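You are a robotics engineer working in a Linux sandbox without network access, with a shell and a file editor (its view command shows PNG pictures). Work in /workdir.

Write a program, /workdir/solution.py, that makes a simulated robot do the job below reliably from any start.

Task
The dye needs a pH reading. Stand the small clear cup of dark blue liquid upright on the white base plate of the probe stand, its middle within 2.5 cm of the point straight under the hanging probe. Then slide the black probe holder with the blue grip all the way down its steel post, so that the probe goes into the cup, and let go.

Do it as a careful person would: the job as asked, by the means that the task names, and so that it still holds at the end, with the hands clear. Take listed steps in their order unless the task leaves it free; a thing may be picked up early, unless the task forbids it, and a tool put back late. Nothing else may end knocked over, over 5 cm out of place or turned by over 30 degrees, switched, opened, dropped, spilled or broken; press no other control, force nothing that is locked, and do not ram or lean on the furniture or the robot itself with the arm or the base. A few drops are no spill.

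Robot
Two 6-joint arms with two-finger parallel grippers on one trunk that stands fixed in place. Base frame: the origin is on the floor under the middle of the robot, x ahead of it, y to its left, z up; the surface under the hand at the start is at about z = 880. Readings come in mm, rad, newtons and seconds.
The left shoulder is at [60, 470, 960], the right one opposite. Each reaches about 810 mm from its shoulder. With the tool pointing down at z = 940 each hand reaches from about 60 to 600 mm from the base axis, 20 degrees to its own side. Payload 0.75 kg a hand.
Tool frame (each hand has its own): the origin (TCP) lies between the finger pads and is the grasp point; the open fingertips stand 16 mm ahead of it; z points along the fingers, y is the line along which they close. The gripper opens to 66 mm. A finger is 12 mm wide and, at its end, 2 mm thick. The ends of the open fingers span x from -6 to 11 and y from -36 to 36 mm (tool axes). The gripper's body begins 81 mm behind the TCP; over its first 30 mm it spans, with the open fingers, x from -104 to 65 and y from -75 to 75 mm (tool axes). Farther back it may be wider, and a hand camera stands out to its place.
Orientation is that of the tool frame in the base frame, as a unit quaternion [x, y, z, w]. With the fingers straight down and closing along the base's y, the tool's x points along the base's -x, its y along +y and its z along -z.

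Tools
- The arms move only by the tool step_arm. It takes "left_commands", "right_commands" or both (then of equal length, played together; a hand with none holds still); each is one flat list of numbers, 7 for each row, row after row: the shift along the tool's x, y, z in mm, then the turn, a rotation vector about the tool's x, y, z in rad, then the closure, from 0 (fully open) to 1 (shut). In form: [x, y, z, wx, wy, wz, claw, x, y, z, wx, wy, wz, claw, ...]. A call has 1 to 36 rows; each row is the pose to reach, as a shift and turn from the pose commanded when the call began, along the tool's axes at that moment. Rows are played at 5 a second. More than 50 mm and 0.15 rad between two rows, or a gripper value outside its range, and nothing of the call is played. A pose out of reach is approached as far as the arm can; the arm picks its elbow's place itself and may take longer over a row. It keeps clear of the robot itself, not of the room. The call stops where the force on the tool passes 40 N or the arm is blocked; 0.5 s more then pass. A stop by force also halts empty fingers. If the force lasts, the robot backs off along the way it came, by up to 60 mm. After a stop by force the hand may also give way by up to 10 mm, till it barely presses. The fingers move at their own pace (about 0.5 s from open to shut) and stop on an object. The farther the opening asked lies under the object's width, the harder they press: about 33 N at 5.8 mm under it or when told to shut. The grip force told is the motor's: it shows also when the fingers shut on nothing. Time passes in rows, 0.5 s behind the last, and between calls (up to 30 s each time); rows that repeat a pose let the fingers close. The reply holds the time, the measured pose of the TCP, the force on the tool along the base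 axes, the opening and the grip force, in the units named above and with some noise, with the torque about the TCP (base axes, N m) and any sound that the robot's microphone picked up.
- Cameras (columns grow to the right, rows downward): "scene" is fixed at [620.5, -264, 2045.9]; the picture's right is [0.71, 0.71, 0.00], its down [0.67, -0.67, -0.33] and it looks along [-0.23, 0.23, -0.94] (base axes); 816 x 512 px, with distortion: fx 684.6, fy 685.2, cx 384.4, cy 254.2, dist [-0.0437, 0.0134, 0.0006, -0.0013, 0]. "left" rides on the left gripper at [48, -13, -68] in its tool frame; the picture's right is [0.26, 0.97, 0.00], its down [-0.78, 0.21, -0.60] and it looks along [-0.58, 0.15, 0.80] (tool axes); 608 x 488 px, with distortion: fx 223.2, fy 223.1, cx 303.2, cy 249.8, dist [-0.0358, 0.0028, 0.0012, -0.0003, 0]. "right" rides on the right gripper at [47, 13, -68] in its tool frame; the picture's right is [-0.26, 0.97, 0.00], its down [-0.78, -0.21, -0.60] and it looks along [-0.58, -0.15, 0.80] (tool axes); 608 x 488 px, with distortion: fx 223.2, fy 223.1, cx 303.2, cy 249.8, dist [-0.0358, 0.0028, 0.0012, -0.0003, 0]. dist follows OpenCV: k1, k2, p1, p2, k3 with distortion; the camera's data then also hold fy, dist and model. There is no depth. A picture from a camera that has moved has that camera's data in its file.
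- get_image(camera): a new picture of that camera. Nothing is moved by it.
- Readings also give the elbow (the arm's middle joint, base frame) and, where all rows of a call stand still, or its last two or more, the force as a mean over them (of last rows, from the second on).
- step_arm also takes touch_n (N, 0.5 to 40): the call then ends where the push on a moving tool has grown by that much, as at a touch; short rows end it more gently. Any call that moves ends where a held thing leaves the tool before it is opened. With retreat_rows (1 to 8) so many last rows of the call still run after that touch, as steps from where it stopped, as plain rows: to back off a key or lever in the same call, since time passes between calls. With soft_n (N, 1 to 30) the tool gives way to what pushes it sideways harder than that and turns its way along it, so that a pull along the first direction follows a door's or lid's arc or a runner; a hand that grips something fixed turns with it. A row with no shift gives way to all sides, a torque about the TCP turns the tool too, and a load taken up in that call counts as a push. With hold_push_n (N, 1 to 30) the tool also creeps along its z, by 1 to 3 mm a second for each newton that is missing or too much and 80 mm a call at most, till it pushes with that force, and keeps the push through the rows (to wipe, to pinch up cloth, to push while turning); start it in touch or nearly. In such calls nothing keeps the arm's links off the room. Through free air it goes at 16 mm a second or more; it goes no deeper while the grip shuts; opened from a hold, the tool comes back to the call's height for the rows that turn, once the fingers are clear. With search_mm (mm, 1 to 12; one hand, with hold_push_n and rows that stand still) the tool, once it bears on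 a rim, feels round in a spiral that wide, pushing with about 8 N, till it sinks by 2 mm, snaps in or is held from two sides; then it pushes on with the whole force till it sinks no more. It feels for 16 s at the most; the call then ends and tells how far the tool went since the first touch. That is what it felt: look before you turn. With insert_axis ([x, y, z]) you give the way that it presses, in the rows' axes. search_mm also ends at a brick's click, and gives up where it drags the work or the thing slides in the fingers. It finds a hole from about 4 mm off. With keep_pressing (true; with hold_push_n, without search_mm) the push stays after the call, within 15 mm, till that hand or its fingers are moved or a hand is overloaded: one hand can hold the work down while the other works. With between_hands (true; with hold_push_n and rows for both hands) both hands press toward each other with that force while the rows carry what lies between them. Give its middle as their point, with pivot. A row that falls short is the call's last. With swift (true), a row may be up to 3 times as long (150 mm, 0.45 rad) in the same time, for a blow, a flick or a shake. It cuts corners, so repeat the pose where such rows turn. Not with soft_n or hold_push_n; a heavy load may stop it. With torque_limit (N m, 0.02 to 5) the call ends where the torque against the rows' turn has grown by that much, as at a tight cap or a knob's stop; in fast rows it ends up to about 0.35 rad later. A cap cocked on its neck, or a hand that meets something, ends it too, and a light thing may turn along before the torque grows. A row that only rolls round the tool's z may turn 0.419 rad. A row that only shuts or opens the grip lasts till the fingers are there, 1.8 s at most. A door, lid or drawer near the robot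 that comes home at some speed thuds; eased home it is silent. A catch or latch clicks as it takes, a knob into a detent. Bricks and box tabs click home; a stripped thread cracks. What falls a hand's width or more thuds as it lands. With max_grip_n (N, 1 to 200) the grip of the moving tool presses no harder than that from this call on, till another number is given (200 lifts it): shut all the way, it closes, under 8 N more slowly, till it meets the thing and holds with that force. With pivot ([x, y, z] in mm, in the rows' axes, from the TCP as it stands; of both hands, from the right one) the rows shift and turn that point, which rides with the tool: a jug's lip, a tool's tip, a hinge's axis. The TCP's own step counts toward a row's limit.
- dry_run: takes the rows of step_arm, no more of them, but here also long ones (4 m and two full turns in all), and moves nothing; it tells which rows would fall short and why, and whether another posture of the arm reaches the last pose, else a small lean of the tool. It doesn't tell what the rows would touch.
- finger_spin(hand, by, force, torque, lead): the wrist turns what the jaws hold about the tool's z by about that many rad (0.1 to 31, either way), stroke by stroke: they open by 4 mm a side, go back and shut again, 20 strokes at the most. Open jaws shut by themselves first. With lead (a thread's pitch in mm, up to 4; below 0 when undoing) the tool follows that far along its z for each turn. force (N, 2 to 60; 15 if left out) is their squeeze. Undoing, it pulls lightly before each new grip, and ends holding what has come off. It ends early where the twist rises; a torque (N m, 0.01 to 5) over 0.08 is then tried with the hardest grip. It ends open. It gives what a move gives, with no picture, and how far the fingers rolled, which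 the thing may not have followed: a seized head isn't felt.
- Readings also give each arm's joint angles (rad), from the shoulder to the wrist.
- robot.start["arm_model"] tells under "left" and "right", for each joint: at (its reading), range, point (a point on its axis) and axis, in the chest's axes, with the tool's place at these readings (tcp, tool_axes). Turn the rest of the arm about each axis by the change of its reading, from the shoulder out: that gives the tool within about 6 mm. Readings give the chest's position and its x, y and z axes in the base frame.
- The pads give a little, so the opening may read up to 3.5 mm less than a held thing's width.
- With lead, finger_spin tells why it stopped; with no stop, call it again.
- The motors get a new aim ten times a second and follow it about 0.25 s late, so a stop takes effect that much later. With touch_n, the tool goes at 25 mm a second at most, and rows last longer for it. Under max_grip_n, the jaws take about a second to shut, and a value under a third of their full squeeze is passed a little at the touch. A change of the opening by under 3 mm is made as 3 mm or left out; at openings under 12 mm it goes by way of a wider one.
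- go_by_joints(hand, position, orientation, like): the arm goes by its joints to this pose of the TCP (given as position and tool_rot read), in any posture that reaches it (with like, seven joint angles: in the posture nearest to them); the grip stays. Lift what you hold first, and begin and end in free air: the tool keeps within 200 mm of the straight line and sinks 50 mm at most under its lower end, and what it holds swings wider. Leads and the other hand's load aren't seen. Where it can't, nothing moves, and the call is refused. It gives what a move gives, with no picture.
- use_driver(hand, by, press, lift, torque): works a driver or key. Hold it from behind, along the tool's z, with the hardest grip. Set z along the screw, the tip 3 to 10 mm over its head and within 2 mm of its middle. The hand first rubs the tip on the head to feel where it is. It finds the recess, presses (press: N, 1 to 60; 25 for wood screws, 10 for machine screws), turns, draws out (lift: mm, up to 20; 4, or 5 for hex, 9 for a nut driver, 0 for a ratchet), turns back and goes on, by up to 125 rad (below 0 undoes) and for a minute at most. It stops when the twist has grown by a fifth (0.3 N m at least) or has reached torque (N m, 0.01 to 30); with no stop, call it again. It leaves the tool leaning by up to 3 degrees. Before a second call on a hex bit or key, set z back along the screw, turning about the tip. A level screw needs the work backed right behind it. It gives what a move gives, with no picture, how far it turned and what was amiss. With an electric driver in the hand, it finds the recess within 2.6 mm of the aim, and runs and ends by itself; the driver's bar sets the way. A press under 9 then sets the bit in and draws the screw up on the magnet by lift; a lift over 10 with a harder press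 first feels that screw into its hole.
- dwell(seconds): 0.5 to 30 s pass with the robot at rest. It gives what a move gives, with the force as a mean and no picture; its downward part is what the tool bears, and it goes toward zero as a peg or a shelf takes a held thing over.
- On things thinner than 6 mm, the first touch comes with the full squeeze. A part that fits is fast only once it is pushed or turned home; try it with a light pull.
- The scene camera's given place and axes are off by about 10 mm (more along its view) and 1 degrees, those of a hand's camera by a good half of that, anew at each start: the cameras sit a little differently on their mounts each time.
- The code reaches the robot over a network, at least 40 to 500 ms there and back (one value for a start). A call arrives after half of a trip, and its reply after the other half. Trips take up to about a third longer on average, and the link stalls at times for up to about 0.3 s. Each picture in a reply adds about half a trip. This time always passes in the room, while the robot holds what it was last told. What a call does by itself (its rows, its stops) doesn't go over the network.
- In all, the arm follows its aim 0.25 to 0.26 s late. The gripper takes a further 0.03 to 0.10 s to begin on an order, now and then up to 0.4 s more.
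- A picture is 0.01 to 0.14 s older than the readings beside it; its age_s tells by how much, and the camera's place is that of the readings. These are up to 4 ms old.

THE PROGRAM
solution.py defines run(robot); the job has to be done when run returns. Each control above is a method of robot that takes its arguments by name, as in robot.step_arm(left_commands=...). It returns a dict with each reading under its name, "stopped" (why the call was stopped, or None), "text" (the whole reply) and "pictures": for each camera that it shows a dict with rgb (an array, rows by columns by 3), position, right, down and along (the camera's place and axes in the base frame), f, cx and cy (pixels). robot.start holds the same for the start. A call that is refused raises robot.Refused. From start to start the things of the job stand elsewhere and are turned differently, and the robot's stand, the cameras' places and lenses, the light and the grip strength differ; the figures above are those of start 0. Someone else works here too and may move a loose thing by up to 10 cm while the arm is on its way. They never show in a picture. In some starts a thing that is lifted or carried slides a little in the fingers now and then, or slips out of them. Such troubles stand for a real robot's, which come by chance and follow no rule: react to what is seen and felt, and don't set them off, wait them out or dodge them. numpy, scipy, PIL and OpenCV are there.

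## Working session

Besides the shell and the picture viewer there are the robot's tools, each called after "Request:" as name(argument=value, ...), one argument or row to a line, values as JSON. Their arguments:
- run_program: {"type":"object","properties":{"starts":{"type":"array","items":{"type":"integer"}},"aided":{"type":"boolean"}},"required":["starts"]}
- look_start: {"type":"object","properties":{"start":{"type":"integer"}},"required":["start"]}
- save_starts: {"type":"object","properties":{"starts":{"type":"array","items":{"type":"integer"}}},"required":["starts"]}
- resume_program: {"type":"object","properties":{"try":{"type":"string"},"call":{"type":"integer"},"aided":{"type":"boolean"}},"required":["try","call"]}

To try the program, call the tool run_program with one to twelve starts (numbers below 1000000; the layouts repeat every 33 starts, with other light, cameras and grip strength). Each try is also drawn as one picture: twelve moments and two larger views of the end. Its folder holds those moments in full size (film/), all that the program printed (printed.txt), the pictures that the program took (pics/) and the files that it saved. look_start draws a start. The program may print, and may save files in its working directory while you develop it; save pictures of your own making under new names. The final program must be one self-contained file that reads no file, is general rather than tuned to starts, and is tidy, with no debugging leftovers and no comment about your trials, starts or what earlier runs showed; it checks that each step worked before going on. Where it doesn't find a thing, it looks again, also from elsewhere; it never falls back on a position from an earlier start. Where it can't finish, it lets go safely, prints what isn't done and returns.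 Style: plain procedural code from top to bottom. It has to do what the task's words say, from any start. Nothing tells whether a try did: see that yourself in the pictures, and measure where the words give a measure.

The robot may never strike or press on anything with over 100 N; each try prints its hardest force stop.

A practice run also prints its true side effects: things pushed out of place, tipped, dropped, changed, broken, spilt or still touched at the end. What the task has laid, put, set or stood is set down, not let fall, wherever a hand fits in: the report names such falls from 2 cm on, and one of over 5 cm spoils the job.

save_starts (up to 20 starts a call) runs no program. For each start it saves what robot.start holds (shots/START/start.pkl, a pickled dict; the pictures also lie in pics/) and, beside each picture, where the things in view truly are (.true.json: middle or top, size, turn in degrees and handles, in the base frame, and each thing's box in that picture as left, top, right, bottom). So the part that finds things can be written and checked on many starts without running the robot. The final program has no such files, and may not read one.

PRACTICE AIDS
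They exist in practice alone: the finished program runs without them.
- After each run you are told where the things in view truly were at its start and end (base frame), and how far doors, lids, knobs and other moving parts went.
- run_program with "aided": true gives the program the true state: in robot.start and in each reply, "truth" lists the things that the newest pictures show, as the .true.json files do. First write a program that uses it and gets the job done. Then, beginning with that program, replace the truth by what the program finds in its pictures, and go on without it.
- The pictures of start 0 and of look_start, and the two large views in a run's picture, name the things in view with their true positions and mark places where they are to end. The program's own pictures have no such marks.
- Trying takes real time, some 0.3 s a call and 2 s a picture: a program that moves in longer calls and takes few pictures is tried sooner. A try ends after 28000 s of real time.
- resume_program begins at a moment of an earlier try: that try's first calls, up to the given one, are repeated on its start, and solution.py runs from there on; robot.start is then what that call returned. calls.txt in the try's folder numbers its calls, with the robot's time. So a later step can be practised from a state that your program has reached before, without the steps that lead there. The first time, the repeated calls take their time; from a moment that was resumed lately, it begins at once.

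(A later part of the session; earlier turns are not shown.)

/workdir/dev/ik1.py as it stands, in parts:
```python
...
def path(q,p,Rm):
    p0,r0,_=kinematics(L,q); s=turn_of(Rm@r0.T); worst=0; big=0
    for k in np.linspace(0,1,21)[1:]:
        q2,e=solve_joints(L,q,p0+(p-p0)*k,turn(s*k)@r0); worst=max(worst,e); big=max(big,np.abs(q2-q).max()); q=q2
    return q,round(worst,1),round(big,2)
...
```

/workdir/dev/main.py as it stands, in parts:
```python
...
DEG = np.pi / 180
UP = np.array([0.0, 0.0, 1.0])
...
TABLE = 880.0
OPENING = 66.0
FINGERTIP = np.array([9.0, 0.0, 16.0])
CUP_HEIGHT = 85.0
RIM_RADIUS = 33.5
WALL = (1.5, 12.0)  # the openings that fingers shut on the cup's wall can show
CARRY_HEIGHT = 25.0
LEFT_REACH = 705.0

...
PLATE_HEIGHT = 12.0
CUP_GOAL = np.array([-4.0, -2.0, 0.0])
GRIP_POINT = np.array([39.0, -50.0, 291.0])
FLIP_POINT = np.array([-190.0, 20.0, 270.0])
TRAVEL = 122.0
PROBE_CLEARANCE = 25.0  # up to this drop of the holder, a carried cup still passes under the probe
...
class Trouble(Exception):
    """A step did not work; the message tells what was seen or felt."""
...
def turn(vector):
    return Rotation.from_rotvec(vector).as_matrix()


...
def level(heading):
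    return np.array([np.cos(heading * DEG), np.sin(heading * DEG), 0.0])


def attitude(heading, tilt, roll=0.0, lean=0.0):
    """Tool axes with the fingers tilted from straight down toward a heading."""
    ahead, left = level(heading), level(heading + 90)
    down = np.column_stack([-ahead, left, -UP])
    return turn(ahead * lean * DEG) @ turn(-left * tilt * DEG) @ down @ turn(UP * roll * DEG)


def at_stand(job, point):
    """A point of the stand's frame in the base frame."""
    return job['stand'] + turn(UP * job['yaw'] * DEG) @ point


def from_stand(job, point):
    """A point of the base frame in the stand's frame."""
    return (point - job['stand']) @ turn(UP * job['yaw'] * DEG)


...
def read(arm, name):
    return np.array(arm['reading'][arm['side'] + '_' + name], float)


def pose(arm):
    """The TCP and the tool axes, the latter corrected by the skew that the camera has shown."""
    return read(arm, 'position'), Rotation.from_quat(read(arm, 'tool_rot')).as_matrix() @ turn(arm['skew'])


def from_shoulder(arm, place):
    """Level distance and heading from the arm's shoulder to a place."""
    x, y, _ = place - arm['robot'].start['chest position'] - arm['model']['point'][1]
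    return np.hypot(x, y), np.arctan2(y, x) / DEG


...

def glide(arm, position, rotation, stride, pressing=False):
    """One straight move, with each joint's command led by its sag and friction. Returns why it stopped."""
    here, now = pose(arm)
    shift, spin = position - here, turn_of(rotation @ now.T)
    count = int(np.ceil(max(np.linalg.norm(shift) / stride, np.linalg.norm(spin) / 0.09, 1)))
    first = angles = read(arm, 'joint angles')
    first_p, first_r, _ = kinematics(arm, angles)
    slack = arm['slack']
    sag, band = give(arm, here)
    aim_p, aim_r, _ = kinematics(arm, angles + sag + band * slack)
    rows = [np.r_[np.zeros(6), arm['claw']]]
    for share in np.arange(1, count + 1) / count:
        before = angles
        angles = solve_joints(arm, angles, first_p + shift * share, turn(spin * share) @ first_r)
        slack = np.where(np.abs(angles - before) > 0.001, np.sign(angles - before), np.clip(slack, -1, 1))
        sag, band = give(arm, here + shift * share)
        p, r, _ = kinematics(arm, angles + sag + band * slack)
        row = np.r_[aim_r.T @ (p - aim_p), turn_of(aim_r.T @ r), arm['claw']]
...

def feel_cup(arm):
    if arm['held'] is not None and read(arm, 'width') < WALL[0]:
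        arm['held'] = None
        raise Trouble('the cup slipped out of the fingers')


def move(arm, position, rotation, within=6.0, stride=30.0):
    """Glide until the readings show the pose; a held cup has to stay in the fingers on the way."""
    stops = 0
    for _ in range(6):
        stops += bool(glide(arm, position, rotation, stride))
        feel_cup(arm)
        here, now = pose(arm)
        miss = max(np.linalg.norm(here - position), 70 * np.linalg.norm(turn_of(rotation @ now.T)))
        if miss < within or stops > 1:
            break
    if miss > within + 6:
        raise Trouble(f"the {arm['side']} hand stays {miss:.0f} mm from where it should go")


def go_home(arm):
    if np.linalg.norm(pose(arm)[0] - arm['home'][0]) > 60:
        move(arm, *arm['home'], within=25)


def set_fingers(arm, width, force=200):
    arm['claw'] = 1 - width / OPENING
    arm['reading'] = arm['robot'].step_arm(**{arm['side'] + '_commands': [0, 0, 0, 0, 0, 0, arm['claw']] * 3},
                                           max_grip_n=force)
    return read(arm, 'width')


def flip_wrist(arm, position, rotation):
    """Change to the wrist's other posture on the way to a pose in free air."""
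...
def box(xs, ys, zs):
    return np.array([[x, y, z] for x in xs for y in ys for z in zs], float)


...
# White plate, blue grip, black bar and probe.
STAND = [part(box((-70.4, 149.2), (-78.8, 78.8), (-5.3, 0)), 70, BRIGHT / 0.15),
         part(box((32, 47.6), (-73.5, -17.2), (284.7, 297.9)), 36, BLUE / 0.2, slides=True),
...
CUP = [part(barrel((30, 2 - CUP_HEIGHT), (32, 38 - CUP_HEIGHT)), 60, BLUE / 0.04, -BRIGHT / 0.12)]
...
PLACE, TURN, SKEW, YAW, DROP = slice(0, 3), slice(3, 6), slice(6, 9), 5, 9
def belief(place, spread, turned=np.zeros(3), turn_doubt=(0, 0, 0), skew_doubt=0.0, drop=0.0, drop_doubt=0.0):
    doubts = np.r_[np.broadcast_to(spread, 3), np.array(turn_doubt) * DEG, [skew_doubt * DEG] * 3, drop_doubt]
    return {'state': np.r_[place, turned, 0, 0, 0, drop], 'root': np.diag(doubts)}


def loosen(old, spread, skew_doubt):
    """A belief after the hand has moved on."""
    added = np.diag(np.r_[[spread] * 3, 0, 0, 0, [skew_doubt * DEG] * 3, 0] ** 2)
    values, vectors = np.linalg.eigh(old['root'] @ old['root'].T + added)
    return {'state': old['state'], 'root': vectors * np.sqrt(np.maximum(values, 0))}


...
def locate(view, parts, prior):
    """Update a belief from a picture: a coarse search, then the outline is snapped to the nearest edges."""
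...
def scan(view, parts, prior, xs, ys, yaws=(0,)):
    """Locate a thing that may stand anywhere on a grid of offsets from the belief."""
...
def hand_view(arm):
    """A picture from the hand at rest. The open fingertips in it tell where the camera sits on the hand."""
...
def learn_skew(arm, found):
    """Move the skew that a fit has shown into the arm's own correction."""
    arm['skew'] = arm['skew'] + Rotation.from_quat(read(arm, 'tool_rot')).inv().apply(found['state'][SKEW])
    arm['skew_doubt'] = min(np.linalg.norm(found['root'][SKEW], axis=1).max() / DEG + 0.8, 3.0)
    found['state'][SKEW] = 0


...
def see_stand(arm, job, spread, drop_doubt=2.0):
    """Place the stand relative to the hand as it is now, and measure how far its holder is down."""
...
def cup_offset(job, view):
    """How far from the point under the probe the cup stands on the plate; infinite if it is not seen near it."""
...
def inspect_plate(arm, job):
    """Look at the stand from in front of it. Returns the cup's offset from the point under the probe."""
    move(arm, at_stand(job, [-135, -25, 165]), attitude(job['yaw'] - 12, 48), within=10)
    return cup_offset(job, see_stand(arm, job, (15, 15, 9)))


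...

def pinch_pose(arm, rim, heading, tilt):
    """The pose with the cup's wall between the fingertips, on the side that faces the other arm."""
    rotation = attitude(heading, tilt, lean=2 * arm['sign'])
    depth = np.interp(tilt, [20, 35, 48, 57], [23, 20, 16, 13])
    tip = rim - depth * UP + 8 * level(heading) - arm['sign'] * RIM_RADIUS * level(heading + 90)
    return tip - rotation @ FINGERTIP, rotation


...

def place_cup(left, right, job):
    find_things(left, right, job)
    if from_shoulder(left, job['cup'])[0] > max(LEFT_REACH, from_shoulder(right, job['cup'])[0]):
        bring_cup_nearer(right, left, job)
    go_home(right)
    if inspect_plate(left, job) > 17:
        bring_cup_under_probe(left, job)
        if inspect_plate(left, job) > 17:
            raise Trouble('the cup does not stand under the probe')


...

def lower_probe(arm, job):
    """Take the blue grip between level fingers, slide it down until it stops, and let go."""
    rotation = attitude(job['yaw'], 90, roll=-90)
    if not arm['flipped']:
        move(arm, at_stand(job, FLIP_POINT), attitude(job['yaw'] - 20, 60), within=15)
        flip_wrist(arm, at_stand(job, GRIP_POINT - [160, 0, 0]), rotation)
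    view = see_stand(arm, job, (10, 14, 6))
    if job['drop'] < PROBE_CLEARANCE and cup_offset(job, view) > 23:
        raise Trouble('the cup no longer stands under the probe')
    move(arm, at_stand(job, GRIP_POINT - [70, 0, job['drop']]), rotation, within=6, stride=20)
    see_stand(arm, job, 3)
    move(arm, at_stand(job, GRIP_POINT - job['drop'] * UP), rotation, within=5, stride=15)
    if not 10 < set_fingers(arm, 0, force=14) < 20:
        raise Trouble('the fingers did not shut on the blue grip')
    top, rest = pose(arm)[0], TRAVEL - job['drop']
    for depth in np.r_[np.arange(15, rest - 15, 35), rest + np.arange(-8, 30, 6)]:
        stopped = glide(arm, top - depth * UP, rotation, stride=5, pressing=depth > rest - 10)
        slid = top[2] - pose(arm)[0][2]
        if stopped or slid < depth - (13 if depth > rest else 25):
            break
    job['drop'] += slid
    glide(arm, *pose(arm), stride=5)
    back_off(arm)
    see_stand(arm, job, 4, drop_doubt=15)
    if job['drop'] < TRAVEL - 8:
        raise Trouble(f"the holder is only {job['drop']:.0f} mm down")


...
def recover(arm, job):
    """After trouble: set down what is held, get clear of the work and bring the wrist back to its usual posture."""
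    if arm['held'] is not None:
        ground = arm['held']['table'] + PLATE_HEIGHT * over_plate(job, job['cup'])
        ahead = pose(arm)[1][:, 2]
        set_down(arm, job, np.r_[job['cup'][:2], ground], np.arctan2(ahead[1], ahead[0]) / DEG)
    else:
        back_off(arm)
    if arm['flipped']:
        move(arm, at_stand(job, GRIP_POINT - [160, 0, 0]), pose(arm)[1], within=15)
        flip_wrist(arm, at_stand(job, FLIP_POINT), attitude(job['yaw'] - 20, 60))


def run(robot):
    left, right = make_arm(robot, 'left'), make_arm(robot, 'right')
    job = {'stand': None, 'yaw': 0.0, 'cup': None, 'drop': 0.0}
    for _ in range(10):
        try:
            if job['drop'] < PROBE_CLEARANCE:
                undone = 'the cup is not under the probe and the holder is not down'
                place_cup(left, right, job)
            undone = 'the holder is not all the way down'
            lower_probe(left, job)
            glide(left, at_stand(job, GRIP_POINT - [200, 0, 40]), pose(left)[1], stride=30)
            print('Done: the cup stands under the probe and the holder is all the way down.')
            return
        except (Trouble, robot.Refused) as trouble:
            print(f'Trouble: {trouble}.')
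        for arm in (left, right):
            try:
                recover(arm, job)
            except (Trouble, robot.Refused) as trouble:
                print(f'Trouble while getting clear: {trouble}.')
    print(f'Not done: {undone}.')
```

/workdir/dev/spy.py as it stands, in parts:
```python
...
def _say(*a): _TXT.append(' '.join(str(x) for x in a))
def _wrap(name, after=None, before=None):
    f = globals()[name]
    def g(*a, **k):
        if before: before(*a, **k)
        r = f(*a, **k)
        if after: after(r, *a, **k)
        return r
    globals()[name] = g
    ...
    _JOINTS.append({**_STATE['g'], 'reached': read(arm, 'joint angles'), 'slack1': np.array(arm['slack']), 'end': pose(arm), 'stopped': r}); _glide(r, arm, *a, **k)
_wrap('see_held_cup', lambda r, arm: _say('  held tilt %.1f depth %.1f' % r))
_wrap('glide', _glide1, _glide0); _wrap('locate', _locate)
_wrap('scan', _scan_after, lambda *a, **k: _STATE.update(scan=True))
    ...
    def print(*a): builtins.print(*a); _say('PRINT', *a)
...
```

View /tmp/a.png

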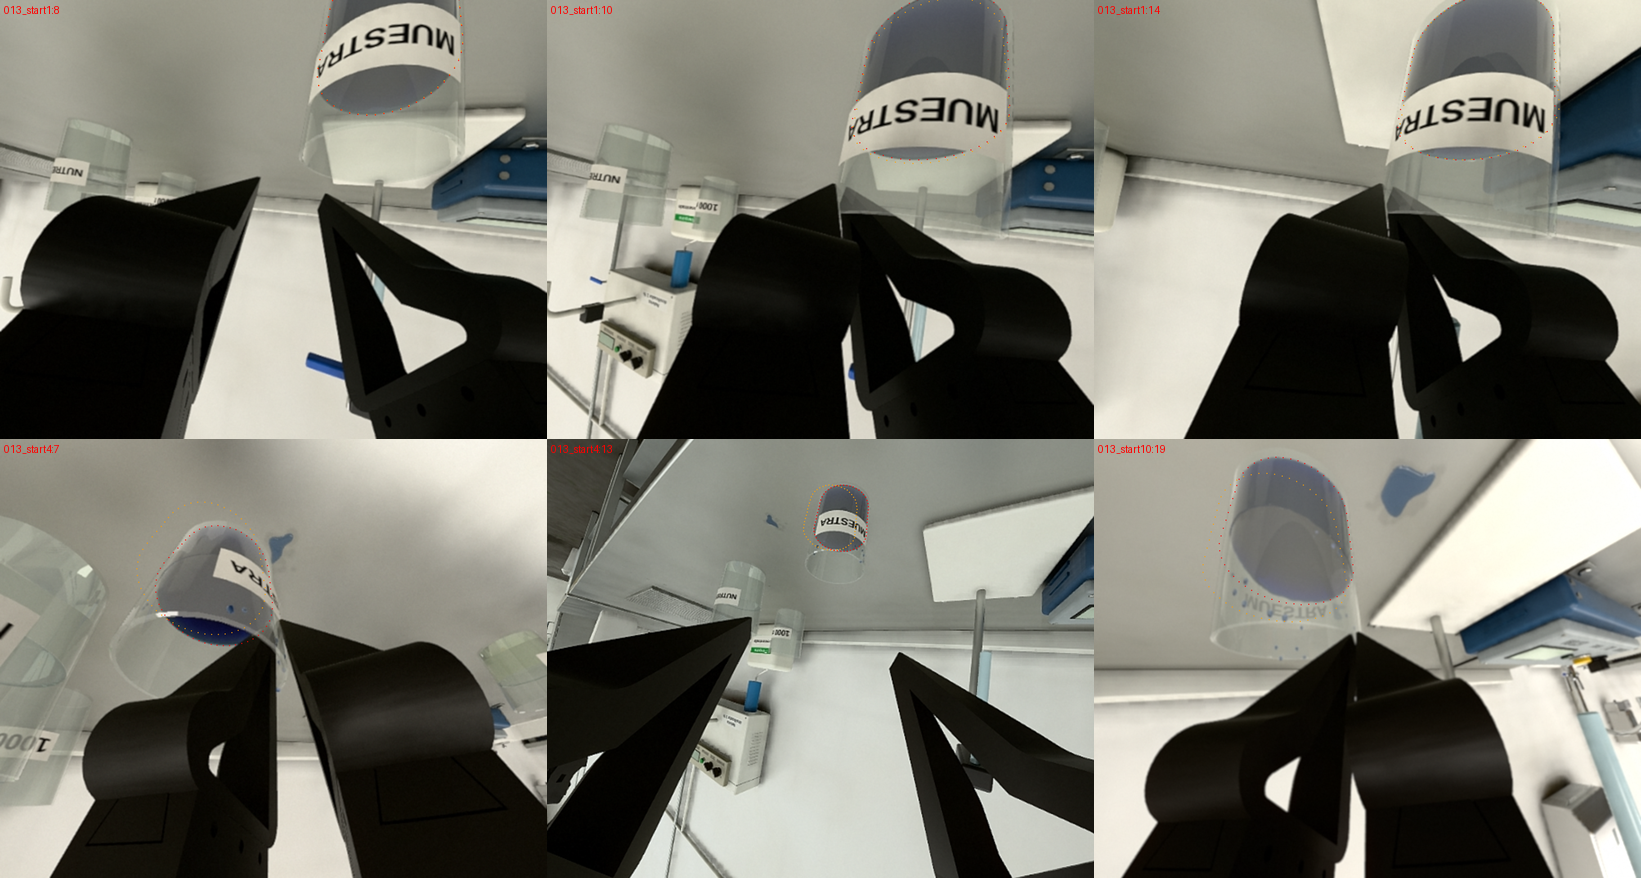

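```bash
cd /workdir && cp dev/main.py dev/main_v2.py && python3 - <<'EOF'
s = open('dev/main.py').read()
def rep(a, b, n=1):
    global s
    assert s.count(a) == n, (a, s.count(a))
    s = s.replace(a, b)
def cut(a, b, new):
    global s
    i, j = s.index(a), s.index(b)
    s = s[:i] + new + s[j:]

rep("RIM_RADIUS = 33.5", "WALL_RADIUS = 32.5")
rep("CARRY_HEIGHT = 25.0\nLEFT_REACH = 705.0", "CARRY_HEIGHT = 10.0  # less than the pinch is deep, so the ground catches a cup that slides\nLEFT_REACH = 695.0")
rep('''CUP_GOAL = np.array([-4.0, -2.0, 0.0])
GRIP_POINT = np.array([39.0, -50.0, 291.0])
''', '''PLATE_FRONT, PLATE_BACK, PLATE_SIDE = -70.4, 149.2, 78.8
BESIDE_CORNER = np.array([-114.0, -125.0, 0.0])
BEFORE_EDGE = np.array([-116.0, -68.0, 0.0])
OVER_EDGE = np.array([-85.0, -55.0, 0.0])
CUP_GOAL = np.array([-4.0, -2.0, 0.0])
GRIP_POINT = np.array([39.0, -59.0, 291.0])
''')
rep("box((-70.4, 149.2), (-78.8, 78.8), (-5.3, 0))", "box((PLATE_FRONT, PLATE_BACK), (-PLATE_SIDE, PLATE_SIDE), (-5.3, 0))")
rep('''def glide(arm, position, rotation, stride, pressing=False):
    """One straight move, with each joint's command led by its sag and friction. Returns why it stopped."""
''', '''def step(arm, position, rotation, stride, pressing):
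    """One straight move, with each joint's command led by its sag and friction. Returns why it stopped."""
''')
rep('''def feel_cup(arm):''', '''def glide(arm, position, rotation, stride, pressing=False):
    """A straight move. At a long reach the joints' friction alone can read as an overload, so that is tried again."""
    for _ in range(3):
        stopped = step(arm, position, rotation, stride, pressing)
        if 'force' not in str(stopped):
            break
    return stopped


def feel_cup(arm):''')
rep('''    stops = 0
    for _ in range(6):
        stops += bool(glide(arm, position, rotation, stride))
''', '''    for _ in range(6):
        stopped = glide(arm, position, rotation, stride)
''')
rep("if miss < within or stops > 1:", "if miss < within or stopped:")

cut('def pinch_pose(', 'def place_cup(', '''def pinch_angles(arm, place):
    """A heading and the least tilt at which the hand pinches a cup there with its elbow well bent."""
    distance, bearing = from_shoulder(arm, place)
    return (bearing + arm['sign'] * np.interp(distance, [650, 690], [10, 0]),
            np.interp(distance, [560, 670, 715], [22, 48, 57]))


def pinch_pose(arm, rim, heading, tilt):
    """The pose with the cup's wall between the fingertips, on the side that faces the other arm."""
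    rotation = attitude(heading, tilt, lean=2 * arm['sign'])
    depth, ahead = (np.interp(tilt, [20, 35, 48, 57], values) for values in ([23, 20.5, 17.5, 14], [-1, 3, 8, 10]))
    tip = rim - depth * UP + ahead * level(heading) - arm['sign'] * WALL_RADIUS * level(heading + 90)
    return tip - rotation @ FINGERTIP, rotation


def approach_cup(arm, job, heading, tilt):
    """Close in on the cup look by look, until the fingertips hang just over its wall."""
    found = None
    for back, aside, enough in ((200, 33, 0.35), (130, 33, 0.3), (70, 20, 0.25), (0, 0, 0.18)):
        position, rotation = pinch_pose(arm, job['cup'], heading, tilt)
        if back:
            position = position - back * rotation[:, 2] + aside * arm['sign'] * level(heading + 90)
            move(arm, position, rotation, within=3 + back / 25)
        else:
            set_fingers(arm, 32)
            move(arm, position + 37 * UP, rotation, within=4, stride=15)
        view = hand_view(arm)
        if found is None:
            around = range(-135, 140, 45)
            found = scan(view, CUP, belief(job['cup'], (18, 18, 9), skew_doubt=arm['skew_doubt']), around, around)
            shift = np.linalg.norm((found['state'][PLACE] - job['cup'])[:2])
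            if found['score'] < enough or shift > 50:
                job['cup'] = found['state'][PLACE] if found['score'] > 0.5 else None
                raise Trouble('the cup is not where it was seen')
        else:
            found = locate(view, CUP, loosen(found, 1.2, 0.25))
            if found['match'] < enough:
                raise Trouble('the cup is no longer in front of the hand')
        job['cup'] = found['state'][PLACE]
        learn_skew(arm, found)


def inside_plate(job, place):
    """How far inside the plate's border a place lies."""
    x, y, _ = from_stand(job, place)
    return min(x - PLATE_FRONT, PLATE_BACK - x, PLATE_SIDE - abs(y))


def take_cup(arm, job, heading, tilt):
    """Pinch the rim and lift the cup a little. The grip builds up slowly, as a jerk would splash the dye."""
    approach_cup(arm, job, heading, tilt)
    position, rotation = pinch_pose(arm, job['cup'], heading, tilt)
    move(arm, position + 25 * UP, rotation, within=3, stride=5)
    for height in (12, 4, 0):
        glide(arm, position + height * UP, rotation, stride=4)
        if pose(arm)[0][2] > position[2] + height + 6:
            raise Trouble('the fingers met something on their way over the rim')
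    for force in (2, 10, 200):
        if not WALL[0] < set_fingers(arm, 0, force) < WALL[1]:
            raise Trouble('the fingers did not shut on the wall of the cup')
    here, now = pose(arm)
    ground = job['cup'][2] - CUP_HEIGHT
    arm['held'] = {'rim': now.T @ (job['cup'] - here), 'axis': now.T @ UP, 'rotation': rotation, 'heading': heading,
                   'table': ground - PLATE_HEIGHT * (inside_plate(job, job['cup']) > 0)}
    carry(arm, job, np.r_[job['cup'][:2], ground + CARRY_HEIGHT], heading, stride=4)
    check_grip(arm, allowed=18)


def see_held_cup(arm):
    """Measure how the cup hangs in the fingers. Returns how far its liquid has moved since the last look."""
    view = hand_view(arm)
    feel_cup(arm)
    held, (here, now) = arm['held'], pose(arm)
    tilted = np.cross(UP, now @ held['axis'])
    near, wide = (locate(view, CUP, belief(here + now @ held['rim'], doubt, tilted, turn_doubt=(doubt, doubt, 0)))
                  for doubt in (4, 9))
    found = wide if wide['score'] > near['score'] + 0.1 else near
    if found['match'] < 0.18:
        raise Trouble('the cup does not hang in the fingers as it should')
    before = held['rim'] - 65 * held['axis']
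    held.update(rim=now.T @ (found['state'][PLACE] - here), axis=now.T @ turn(found['state'][TURN]) @ UP)
    return np.linalg.norm(held['rim'] - 65 * held['axis'] - before)


def check_grip(arm, allowed=7):
    moved = see_held_cup(arm)
    if moved > allowed or (arm['held']['rim'] - FINGERTIP) @ arm['held']['axis'] < 10:
        raise Trouble('the cup has slid in the fingers')


def held_pose(arm, foot, heading):
    """The pose of the hand that brings the lowest point of the held cup to a height and its middle over a place."""
    held = arm['held']
    rotation = turn(UP * (heading - held['heading']) * DEG) @ held['rotation']
    axis = rotation @ held['axis']
    lowest = rotation @ held['rim'] - CUP_HEIGHT * axis - WALL_RADIUS * np.hypot(axis[0], axis[1]) * UP
    return foot - lowest, rotation


def carry(arm, job, foot, heading, stride=10):
    """Move the held cup, keeping track of where it is even if it slips out on the way."""
    rim = arm['held']['rim']
    try:
        move(arm, *held_pose(arm, foot, heading), within=4, stride=stride)
    finally:
        here, now = pose(arm)
        job['cup'] = np.r_[(here + now @ rim)[:2], job['cup'][2]]


def over_table(arm, job, point, height=CARRY_HEIGHT):
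    """The place of a point of the stand's frame at a height above the table, as the holding hand has measured it."""
    return np.r_[at_stand(job, point)[:2], arm['held']['table'] + height]


def set_down(arm, job, foot, heading):
    """Lower the cup until the ground stops the hand, ease the grip, let go and back away."""
    position, rotation = held_pose(arm, foot, heading)
    for height in (4, *range(-1, -20, -3)):
        glide(arm, position + height * UP, rotation, stride=2.5, pressing=height < 0)
        if read(arm, 'width') < WALL[0] or height < -1 and pose(arm)[0][2] > position[2] + height + 3.5:
            break
    job['cup'] = foot + CUP_HEIGHT * UP
    arm['held'] = None
    set_fingers(arm, 0, force=2)
    back_off(arm)


def back_off(arm):
    """Let go, rise clear of the rim and draw back from the work."""
    here, now = pose(arm)
    if arm['flipped']:
        set_fingers(arm, 50)
        move(arm, here - 130 * now[:, 2], now, within=12, stride=15)
    elif here[2] < TABLE + 190:
        if read(arm, 'width') < 25:
            set_fingers(arm, 28)
        move(arm, here + 26 * UP, now, within=7, stride=6)
        move(arm, here + 28 * UP - 110 * now[:, 2], now, within=12, stride=20)
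    if read(arm, 'width') < OPENING - 1.5:
        set_fingers(arm, OPENING)


def bring_cup_nearer(arm, other, job):
    """With the right hand, stand the cup in front of and beside the stand, where the left hand reaches it."""
    go_home(other)
    spot = np.array([-150.0, -150.0, 0.0])
    while from_shoulder(other, at_stand(job, spot))[0] < LEFT_REACH - 60:
        spot[1] -= 5
    (heading, tilt), (last_heading, last_tilt) = (pinch_angles(arm, p) for p in (job['cup'], at_stand(job, spot)))
    take_cup(arm, job, heading, max(tilt, last_tilt))
    carry(arm, job, over_table(arm, job, spot), last_heading)
    see_held_cup(arm)
    set_down(arm, job, over_table(arm, job, spot, 0), last_heading)


def bring_cup_under_probe(arm, job):
    """With the left hand, carry the cup low to the plate, lift it over the front edge and set it down."""
    heading, above = job['yaw'] + CUP_HEADING, CARRY_HEIGHT * UP
    if inside_plate(job, job['cup']) > 0:
        take_cup(arm, job, heading, CUP_TILT + 2)
    else:
        first_heading, tilt = pinch_angles(arm, job['cup'])
        take_cup(arm, job, first_heading, max(tilt, CUP_TILT))
        if from_stand(job, job['cup'])[0] > BESIDE_CORNER[0] + 5:
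            carry(arm, job, over_table(arm, job, BESIDE_CORNER), (first_heading + heading) / 2)
        carry(arm, job, over_table(arm, job, BEFORE_EDGE), heading)
        carry(arm, job, at_stand(job, BEFORE_EDGE + above), heading, stride=4)
        check_grip(arm)
        carry(arm, job, at_stand(job, OVER_EDGE + above), heading, stride=5)
        check_grip(arm)
    carry(arm, job, at_stand(job, CUP_GOAL + above), heading, stride=7)
    see_held_cup(arm)
    set_down(arm, job, at_stand(job, CUP_GOAL), heading)


''')
rep("attitude(job['yaw'] - 12, 48), within=10)", "attitude(job['yaw'] + CUP_HEADING, CUP_TILT), within=10)")
rep("CUP_GOAL = np.array([-4.0, -2.0, 0.0])\n", "CUP_GOAL = np.array([-4.0, -2.0, 0.0])\nCUP_HEADING, CUP_TILT = -12.0, 48.0  # the hand's body clears the probe at these angles\n")

cut('def lower_probe(', '    if not 10 < set_fingers(arm, 0, force=14)', '''def before_grip(job, back, drop):
    """The pose with level fingers above and below the blue grip, drawn back from it."""
    rotation = attitude(job['yaw'] - 8, 90, roll=-90)
    return at_stand(job, GRIP_POINT - drop * UP) - back * rotation[:, 2], rotation


def flip_pose(job):
    return at_stand(job, FLIP_POINT), attitude(job['yaw'] - 20, 60)


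def lower_probe(arm, job):
    """Take the blue grip, slide it down until it stops, and let go."""
    if not arm['flipped']:
        move(arm, *flip_pose(job), within=15)
        flip_wrist(arm, *before_grip(job, 160, 0))
    view = see_stand(arm, job, (10, 14, 6))
    if job['drop'] < PROBE_CLEARANCE and cup_offset(job, view) > 23:
        raise Trouble('the cup no longer stands under the probe')
    move(arm, *before_grip(job, 70, job['drop']), within=6, stride=20)
    see_stand(arm, job, 3)
    position, rotation = before_grip(job, 0, job['drop'])
    move(arm, position, rotation, within=5, stride=15)
''')
cut("    if arm['held'] is not None:\n        ground =", "def run(robot):", '''    if arm['held'] is not None:
        ahead, inside = pose(arm)[1][:, 2], inside_plate(job, job['cup'])
        heading = np.arctan2(ahead[1], ahead[0]) / DEG
        if -40 < inside < 20:
            place = at_stand(job, from_stand(job, job['cup']) * [0, 1, 0] + [BEFORE_EDGE[0] - 5, -10, CARRY_HEIGHT])
            carry(arm, job, place, heading, stride=5)
        set_down(arm, job, np.r_[job['cup'][:2], arm['held']['table'] + PLATE_HEIGHT * (inside >= 20)], heading)
    else:
        back_off(arm)
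    if arm['flipped']:
        move(arm, *before_grip(job, 160, 0), within=15)
        flip_wrist(arm, *flip_pose(job))


''')
rep("glide(left, at_stand(job, GRIP_POINT - [200, 0, 40]), pose(left)[1], stride=30)", "glide(left, *before_grip(job, 200, 40), stride=30)")
open('dev/main.py', 'w').write(s)
t = open('dev/spy.py').read()
t = t.replace("_wrap('see_held_cup', lambda r, arm: _say('  held tilt %.1f depth %.1f' % r))", "_wrap('see_held_cup', lambda r, arm: _say('  held tilt %.1f depth %.1f moved %.1f' % (np.degrees(np.arccos((pose(arm)[1] @ arm['held']['axis'])[2])), (arm['held']['rim'] - FINGERTIP) @ arm['held']['axis'], r)))")
t = t.replace("_wrap('glide', _glide1, _glide0)", "_wrap('step', _glide1, _glide0)")
open('dev/spy.py', 'w').write(t)
EOF
python3 -c "
import sys; sys.path.insert(0,'dev'); import main"; grep -n "RIM_RADIUS" dev/main.py; cat dev/main.py dev/spy.py > solution.py; sed -n '/^def recover/,$p' dev/main.py
```

```text
def recover(arm, job):
    """After trouble: set down what is held, get clear of the work and bring the wrist back to its usual posture."""
    if arm['held'] is not None:
        ahead, inside = pose(arm)[1][:, 2], inside_plate(job, job['cup'])
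        heading = np.arctan2(ahead[1], ahead[0]) / DEG
        if -40 < inside < 20:
            place = at_stand(job, from_stand(job, job['cup']) * [0, 1, 0] + [BEFORE_EDGE[0] - 5, -10, CARRY_HEIGHT])
            carry(arm, job, place, heading, stride=5)
        set_down(arm, job, np.r_[job['cup'][:2], arm['held']['table'] + PLATE_HEIGHT * (inside >= 20)], heading)
    else:
        back_off(arm)
    if arm['flipped']:
        move(arm, *before_grip(job, 160, 0), within=15)
        flip_wrist(arm, *flip_pose(job))


def run(robot):
    left, right = make_arm(robot, 'left'), make_arm(robot, 'right')
    job = {'stand': None, 'yaw': 0.0, 'cup': None, 'drop': 0.0}
    for _ in range(10):
        try:
            if job['drop'] < PROBE_CLEARANCE:
                undone = 'the cup is not under the probe and the holder is not down'
                place_cup(left, right, job)
            undone = 'the holder is not all the way down'
            lower_probe(left, job)
            glide(left, *before_grip(job, 200, 40), stride=30)
            print('Done: the cup stands under the probe and the holder is all the way down.')
            return
        except (Trouble, robot.Refused) as trouble:
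            print(f'Trouble: {trouble}.')
        for arm in (left, right):
            try:
                recover(arm, job)
            except (Trouble, robot.Refused) as trouble:
                print(f'Trouble while getting clear: {trouble}.')
    print(f'Not done: {undone}.')
```

```bash
cd /workdir && python3 - <<'EOF'
s = open('dev/main.py').read()
def rep(a, b, n=1):
    global s
    assert s.count(a) == n, (a, s.count(a))
    s = s.replace(a, b)
rep('''        if -40 < inside < 20:
            place = at_stand(job, from_stand(job, job['cup']) * [0, 1, 0] + [BEFORE_EDGE[0] - 5, -10, CARRY_HEIGHT])
            carry(arm, job, place, heading, stride=5)
        set_down(arm, job, np.r_[job['cup'][:2], arm['held']['table'] + PLATE_HEIGHT * (inside >= 20)], heading)
''', '''        place = job['cup']
        if -40 < inside < 20:
            place = at_stand(job, [BEFORE_EDGE[0] - 5, from_stand(job, place)[1] - 10, CARRY_HEIGHT])
            glide(arm, *held_pose(arm, place, heading), stride=5)
        set_down(arm, job, np.r_[place[:2], arm['held']['table'] + PLATE_HEIGHT * (inside >= 20)], heading)
''')
rep("            set_fingers(arm, 28)\n", "            set_fingers(arm, 28, force=2)\n")
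rep("    for height in (4, *range(-1, -20, -3)):", "    for height in (9, 4, *range(-1, -20, -3)):")
open('dev/main.py', 'w').write(s)
EOF
cat dev/main.py dev/spy.py > solution.py
cat > dev/sum.py <<'EOF'
"""python3 dev/sum.py 'runs/018_*' : one line for each held look"""
import sys, re, glob, numpy as np
num = lambda s: [float(x) for x in re.findall(r'-?\d+\.?\d*', s)]
for run in sorted(glob.glob(sys.argv[1]), key=lambda r: int(r.split('start')[1])):
    out = []; true = None; w = None; stops = 0; lows = []
    for l in open(run + '/spy.txt').read().split('\n'):
        if 'TRUE' in l: true = num(l)
        if l.startswith('   glide'):
            w = l.split(' w ')[1].split()[0]; side = l.split()[3]; stops += 'force' in l
        if 'locate' in l: m = float(l.split('match')[1].split()[0])
        if l.startswith('  held'):
            t, d, mv = num(l); out.append('%s[h%s t%s d%.0f mv%.0f w%s m%.1f]' % (side, '%.0f' % (true[4] - 880) if true else '?', '%.0f' % true[3] if true else '%.0f?' % t, d, mv, w, m))
        if l.startswith('PRINT Tr'): out.append('!' + l[15:45])
    print(run.split('start')[1], *out, 'stops %d' % stops if stops else '')
EOF
```

```text
(no output)
```

Request:
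run_program(
  starts=[4,5,10,28,0,2,26,22],
  aided=true,
)

```text
start 4: the program ran to its end; ended at 169 s after 116 calls; force stops 0; side effects: none; picture: runs/018_start4/film.png
truly, at the start (base frame, mm): sample cup middle [426.0, -195.0, 923.0], turned -155.0 degrees; pH meter stand top [566.0, 120.0, 892.0], turned -90.0 degrees; pH electrode arm middle [614.0, 115.0, 1174.0], slid to 0.0 (shut 0.0, open 122.0); buffer bottle middle [466.0, 660.0, 964.0], turned -90.0 degrees; flower food jug middle [496.0, -320.0, 950.0], turned -90.0 degrees; buffer cup middle [416.0, 193.0, 923.0], turned -90.0 degrees; pH meter power switch middle [642.0, 501.0, 963.0], turned to 0.0 degrees (shut 0.0, open 90.0); pH meter calibrate button middle [642.0, 429.0, 959.0], slid to -0.0 (shut 0.0, open 4.0)
truly, at the end (base frame, mm): sample cup middle [566.0, 122.0, 935.0], turned -119.0 degrees; pH meter stand top [566.0, 120.0, 892.0], turned -90.0 degrees; pH electrode arm middle [614.0, 115.0, 1052.0], slid to 122.0 (shut 0.0, open 122.0); buffer cup middle [416.0, 193.0, 923.0], turned -90.0 degrees; flower food jug middle [496.0, -320.0, 950.0], turned -90.0 degrees
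truly, parts that move: pH electrode arm slides from 0 (shut) to 122 (open) mm: 0 at the start, 0 to 122 on the way, 122 at the end; pH meter power switch turns from 0 (shut) to 90 (open) degrees: 0 at the start, 0 to 0 on the way, 0 at the end; pH meter calibrate button slides from 0 (shut) to 4 (open) mm: -0 at the start, -0 to -0 on the way, -0 at the end
Done: the cup stands under the probe and the holder is all the way down.

start 5: the program ran to its end; ended at 271 s after 184 calls; force stops 0; side effects: none; picture: runs/018_start5/film.png
truly, at the start (base frame, mm): sample cup middle [568.0, -91.0, 923.0], turned 52.0 degrees; pH meter stand top [616.0, 220.0, 892.0], turned -90.0 degrees; pH electrode arm middle [664.0, 215.0, 1174.0], slid to 0.0 (shut 0.0, open 122.0); buffer cup middle [510.0, 420.0, 923.0], turned -90.0 degrees; flower food jug middle [546.0, -220.0, 950.0], turned -90.0 degrees; buffer bottle middle [516.0, 760.0, 964.0], turned -90.0 degrees; pH meter calibrate button middle [692.0, 529.0, 959.0], slid to -0.0 (shut 0.0, open 4.0)
truly, at the end (base frame, mm): sample cup middle [617.0, 220.0, 935.0], turned 109.0 degrees; pH meter stand top [616.0, 220.0, 892.0], turned -90.0 degrees; pH electrode arm middle [664.0, 215.0, 1052.0], slid to 122.0 (shut 0.0, open 122.0); buffer cup middle [510.0, 420.0, 923.0], turned -90.0 degrees; flower food jug middle [546.0, -220.0, 950.0], turned -90.0 degrees
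truly, parts that move: pH electrode arm slides from 0 (shut) to 122 (open) mm: 0 at the start, 0 to 122 on the way, 122 at the end; pH meter calibrate button slides from 0 (shut) to 4 (open) mm: -0 at the start, -0 to -0 on the way, -0 at the end; pH meter power switch turns from 0 (shut) to 90 (open) degrees: 0 at the start, 0 to 0 on the way, 0 at the end
Trouble: the cup slipped out of the fingers.
Trouble: the cup has slid in the fingers.
Done: the cup stands under the probe and the holder is all the way down.

start 10: the program ran to its end; ended at 304 s after 226 calls; force stops 0; side effects: none; picture: runs/018_start10/film.png
truly, at the start (base frame, mm): sample cup middle [595.0, -72.0, 923.0], turned 63.0 degrees; pH meter stand top [566.0, 120.0, 892.0], turned -90.0 degrees; pH electrode arm middle [614.0, 115.0, 1174.0], slid to 0.0 (shut 0.0, open 122.0); buffer bottle cap middle [466.0, 660.0, 1043.0], turned -90.0 degrees; buffer bottle middle [466.0, 660.0, 964.0], turned -90.0 degrees; flower food jug middle [496.0, -320.0, 950.0], turned -90.0 degrees; buffer cup middle [416.0, 242.0, 923.0], turned -90.0 degrees; pH meter power switch middle [642.0, 501.0, 963.0], turned to 0.0 degrees (shut 0.0, open 90.0); pH meter calibrate button middle [642.0, 429.0, 959.0], slid to -0.0 (shut 0.0, open 4.0)
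truly, at the end (base frame, mm): sample cup middle [562.0, 116.0, 935.0], turned 83.0 degrees; pH meter stand top [566.0, 120.0, 892.0], turned -90.0 degrees; pH electrode arm middle [614.0, 115.0, 1052.0], slid to 122.0 (shut 0.0, open 122.0); buffer cup middle [416.0, 242.0, 923.0], turned -90.0 degrees; flower food jug middle [496.0, -320.0, 950.0], turned -90.0 degrees
truly, parts that move: pH electrode arm slides from 0 (shut) to 122 (open) mm: 0 at the start, 0 to 122 on the way, 122 at the end; pH meter power switch turns from 0 (shut) to 90 (open) degrees: 0 at the start, 0 to 0 on the way, 0 at the end; pH meter calibrate button slides from 0 (shut) to 4 (open) mm: -0 at the start, -0 to -0 on the way, -0 at the end
Trouble: the cup has slid in the fingers.
Trouble: the cup has slid in the fingers.
Trouble: the cup has slid in the fingers.
Done: the cup stands under the probe and the holder is all the way down.

start 28: the program ran to its end; ended at 268 s after 162 calls; force stops 0; side effects: none; picture: runs/018_start28/film.png
truly, at the start (base frame, mm): sample cup middle [376.0, -196.0, 923.0], turned 116.0 degrees; pH meter stand top [566.0, 170.0, 892.0], turned -90.0 degrees; pH electrode arm middle [614.0, 165.0, 1174.0], slid to 0.0 (shut 0.0, open 122.0); buffer bottle cap middle [466.0, 710.0, 1043.0], turned -90.0 degrees; flower food jug middle [496.0, -270.0, 950.0], turned -90.0 degrees; buffer bottle middle [466.0, 710.0, 964.0], turned -90.0 degrees; buffer cup middle [416.0, 198.0, 923.0], turned -90.0 degrees; pH meter calibrate button middle [642.0, 479.0, 959.0], slid to -0.0 (shut 0.0, open 4.0); pH meter power switch middle [642.0, 551.0, 963.0], turned to 0.0 degrees (shut 0.0, open 90.0)
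truly, at the end (base frame, mm): sample cup middle [566.0, 175.0, 935.0], turned 164.0 degrees; pH meter stand top [566.0, 170.0, 892.0], turned -90.0 degrees; pH electrode arm middle [614.0, 165.0, 1052.0], slid to 122.0 (shut 0.0, open 122.0); buffer cup middle [416.0, 198.0, 923.0], turned -90.0 degrees; flower food jug middle [496.0, -270.0, 950.0], turned -90.0 degrees
truly, parts that move: pH electrode arm slides from 0 (shut) to 122 (open) mm: 0 at the start, 0 to 122 on the way, 122 at the end; pH meter calibrate button slides from 0 (shut) to 4 (open) mm: -0 at the start, -0 to -0 on the way, -0 at the end; pH meter power switch turns from 0 (shut) to 90 (open) degrees: 0 at the start, 0 to 0 on the way, 0 at the end
Trouble: the cup has slid in the fingers.
Done: the cup stands under the probe and the holder is all the way down.

start 0: the program ran to its end; ended at 109 s after 76 calls; force stops 0; side effects: none; picture: runs/018_start0/film.png
truly, at the start (base frame, mm): sample cup middle [587.0, 71.0, 923.0], turned 140.0 degrees; pH meter stand top [566.0, 220.0, 892.0], turned -90.0 degrees; pH electrode arm middle [614.0, 215.0, 1174.0], slid to 0.0 (shut 0.0, open 122.0); buffer cup middle [416.0, 332.0, 923.0], turned -90.0 degrees; buffer bottle cap middle [466.0, 760.0, 1043.0], turned -90.0 degrees; flower food jug middle [496.0, -220.0, 950.0], turned -90.0 degrees; buffer bottle middle [466.0, 760.0, 964.0], turned -90.0 degrees; pH meter calibrate button middle [642.0, 529.0, 959.0], slid to -0.0 (shut 0.0, open 4.0); pH meter power switch middle [642.0, 601.0, 963.0], turned to 0.0 degrees (shut 0.0, open 90.0)
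truly, at the end (base frame, mm): sample cup middle [570.0, 219.0, 935.0], turned 162.0 degrees; pH meter stand top [566.0, 220.0, 892.0], turned -90.0 degrees; pH electrode arm middle [614.0, 215.0, 1052.0], slid to 122.0 (shut 0.0, open 122.0); buffer cup middle [416.0, 332.0, 923.0], turned -90.0 degrees; flower food jug middle [496.0, -220.0, 950.0], turned -90.0 degrees
truly, parts that move: pH electrode arm slides from 0 (shut) to 122 (open) mm: 0 at the start, 0 to 122 on the way, 122 at the end; pH meter calibrate button slides from 0 (shut) to 4 (open) mm: -0 at the start, -0 to -0 on the way, -0 at the end; pH meter power switch turns from 0 (shut) to 90 (open) degrees: 0 at the start, 0 to 0 on the way, 0 at the end
Done: the cup stands under the probe and the holder is all the way down.

start 2: the program ran to its end; ended at 110 s after 74 calls; force stops 0; side effects: none; picture: runs/018_start2/film.png
truly, at the start (base frame, mm): sample cup middle [482.0, -63.0, 923.0], turned 39.0 degrees; pH meter stand top [566.0, 170.0, 892.0], turned -90.0 degrees; pH electrode arm middle [614.0, 165.0, 1174.0], slid to 0.0 (shut 0.0, open 122.0); buffer bottle cap middle [466.0, 710.0, 1043.0], turned -90.0 degrees; buffer cup middle [483.0, 370.0, 923.0], turned -90.0 degrees; flower food jug middle [496.0, -270.0, 950.0], turned -90.0 degrees; buffer bottle middle [466.0, 710.0, 964.0], turned -90.0 degrees; pH meter calibrate button middle [642.0, 479.0, 959.0], slid to -0.0 (shut 0.0, open 4.0); pH meter power switch middle [642.0, 551.0, 963.0], turned to 0.0 degrees (shut 0.0, open 90.0)
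truly, at the end (base frame, mm): sample cup middle [561.0, 163.0, 935.0], turned 57.0 degrees; pH meter stand top [566.0, 170.0, 892.0], turned -90.0 degrees; pH electrode arm middle [614.0, 165.0, 1052.0], slid to 122.0 (shut 0.0, open 122.0); buffer cup middle [483.0, 370.0, 923.0], turned -90.0 degrees; flower food jug middle [496.0, -270.0, 950.0], turned -90.0 degrees
truly, parts that move: pH electrode arm slides from 0 (shut) to 122 (open) mm: 0 at the start, 0 to 122 on the way, 122 at the end; pH meter calibrate button slides from 0 (shut) to 4 (open) mm: -0 at the start, -0 to -0 on the way, -0 at the end; pH meter power switch turns from 0 (shut) to 90 (open) degrees: 0 at the start, 0 to 0 on the way, 0 at the end
Done: the cup stands under the probe and the holder is all the way down.

start 26: the program ran to its end; ended at 174 s after 117 calls; force stops 0; side effects: none; picture: runs/018_start26/film.png
truly, at the start (base frame, mm): sample cup middle [581.0, -147.0, 923.0], turned 120.0 degrees; pH meter stand top [566.0, 170.0, 892.0], turned -90.0 degrees; pH electrode arm middle [614.0, 165.0, 1174.0], slid to 0.0 (shut 0.0, open 122.0); buffer bottle cap middle [466.0, 710.0, 1043.0], turned -90.0 degrees; buffer cup middle [484.0, 370.0, 923.0], turned -90.0 degrees; flower food jug middle [496.0, -270.0, 950.0], turned -90.0 degrees; buffer bottle middle [466.0, 710.0, 964.0], turned -90.0 degrees; pH meter calibrate button middle [642.0, 479.0, 959.0], slid to -0.0 (shut 0.0, open 4.0); pH meter power switch middle [642.0, 551.0, 963.0], turned to 0.0 degrees (shut 0.0, open 90.0)
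truly, at the end (base frame, mm): sample cup middle [564.0, 173.0, 935.0], turned -174.0 degrees; pH meter stand top [566.0, 170.0, 892.0], turned -90.0 degrees; pH electrode arm middle [614.0, 165.0, 1052.0], slid to 122.0 (shut 0.0, open 122.0); buffer cup middle [484.0, 370.0, 923.0], turned -90.0 degrees; flower food jug middle [496.0, -270.0, 950.0], turned -90.0 degrees
truly, parts that move: pH electrode arm slides from 0 (shut) to 122 (open) mm: 0 at the start, 0 to 122 on the way, 122 at the end; pH meter calibrate button slides from 0 (shut) to 4 (open) mm: -0 at the start, -0 to -0 on the way, -0 at the end; pH meter power switch turns from 0 (shut) to 90 (open) degrees: 0 at the start, 0 to 0 on the way, 0 at the end
Done: the cup stands under the probe and the holder is all the way down.

start 22: the program ran to its end; ended at 112 s after 75 calls; force stops 0; side effects: none; picture: runs/018_start22/film.png
truly, at the start (base frame, mm): sample cup middle [531.0, -19.0, 923.0], turned 105.0 degrees; pH meter stand top [616.0, 170.0, 892.0], turned -90.0 degrees; pH electrode arm middle [664.0, 165.0, 1174.0], slid to 0.0 (shut 0.0, open 122.0); buffer cup middle [466.0, 298.0, 923.0], turned -90.0 degrees; buffer bottle cap middle [516.0, 710.0, 1043.0], turned -90.0 degrees; flower food jug middle [546.0, -270.0, 950.0], turned -90.0 degrees; buffer bottle middle [516.0, 710.0, 964.0], turned -90.0 degrees; pH meter calibrate button middle [692.0, 479.0, 959.0], slid to -0.0 (shut 0.0, open 4.0); pH meter power switch middle [692.0, 551.0, 963.0], turned to 0.0 degrees (shut 0.0, open 90.0)
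truly, at the end (base frame, mm): sample cup middle [607.0, 181.0, 935.0], turned 147.0 degrees; pH electrode arm middle [664.0, 165.0, 1052.0], slid to 122.0 (shut 0.0, open 122.0); buffer cup middle [466.0, 298.0, 923.0], turned -90.0 degrees; flower food jug middle [546.0, -270.0, 950.0], turned -90.0 degrees
truly, parts that move: pH electrode arm slides from 0 (shut) to 122 (open) mm: 0 at the start, 0 to 122 on the way, 122 at the end; pH meter calibrate button slides from 0 (shut) to 4 (open) mm: -0 at the start, -0 to -0 on the way, -0 at the end; pH meter power switch turns from 0 (shut) to 90 (open) degrees: 0 at the start, 0 to 0 on the way, 0 at the end
Done: the cup stands under the probe and the holder is all the way down.
```

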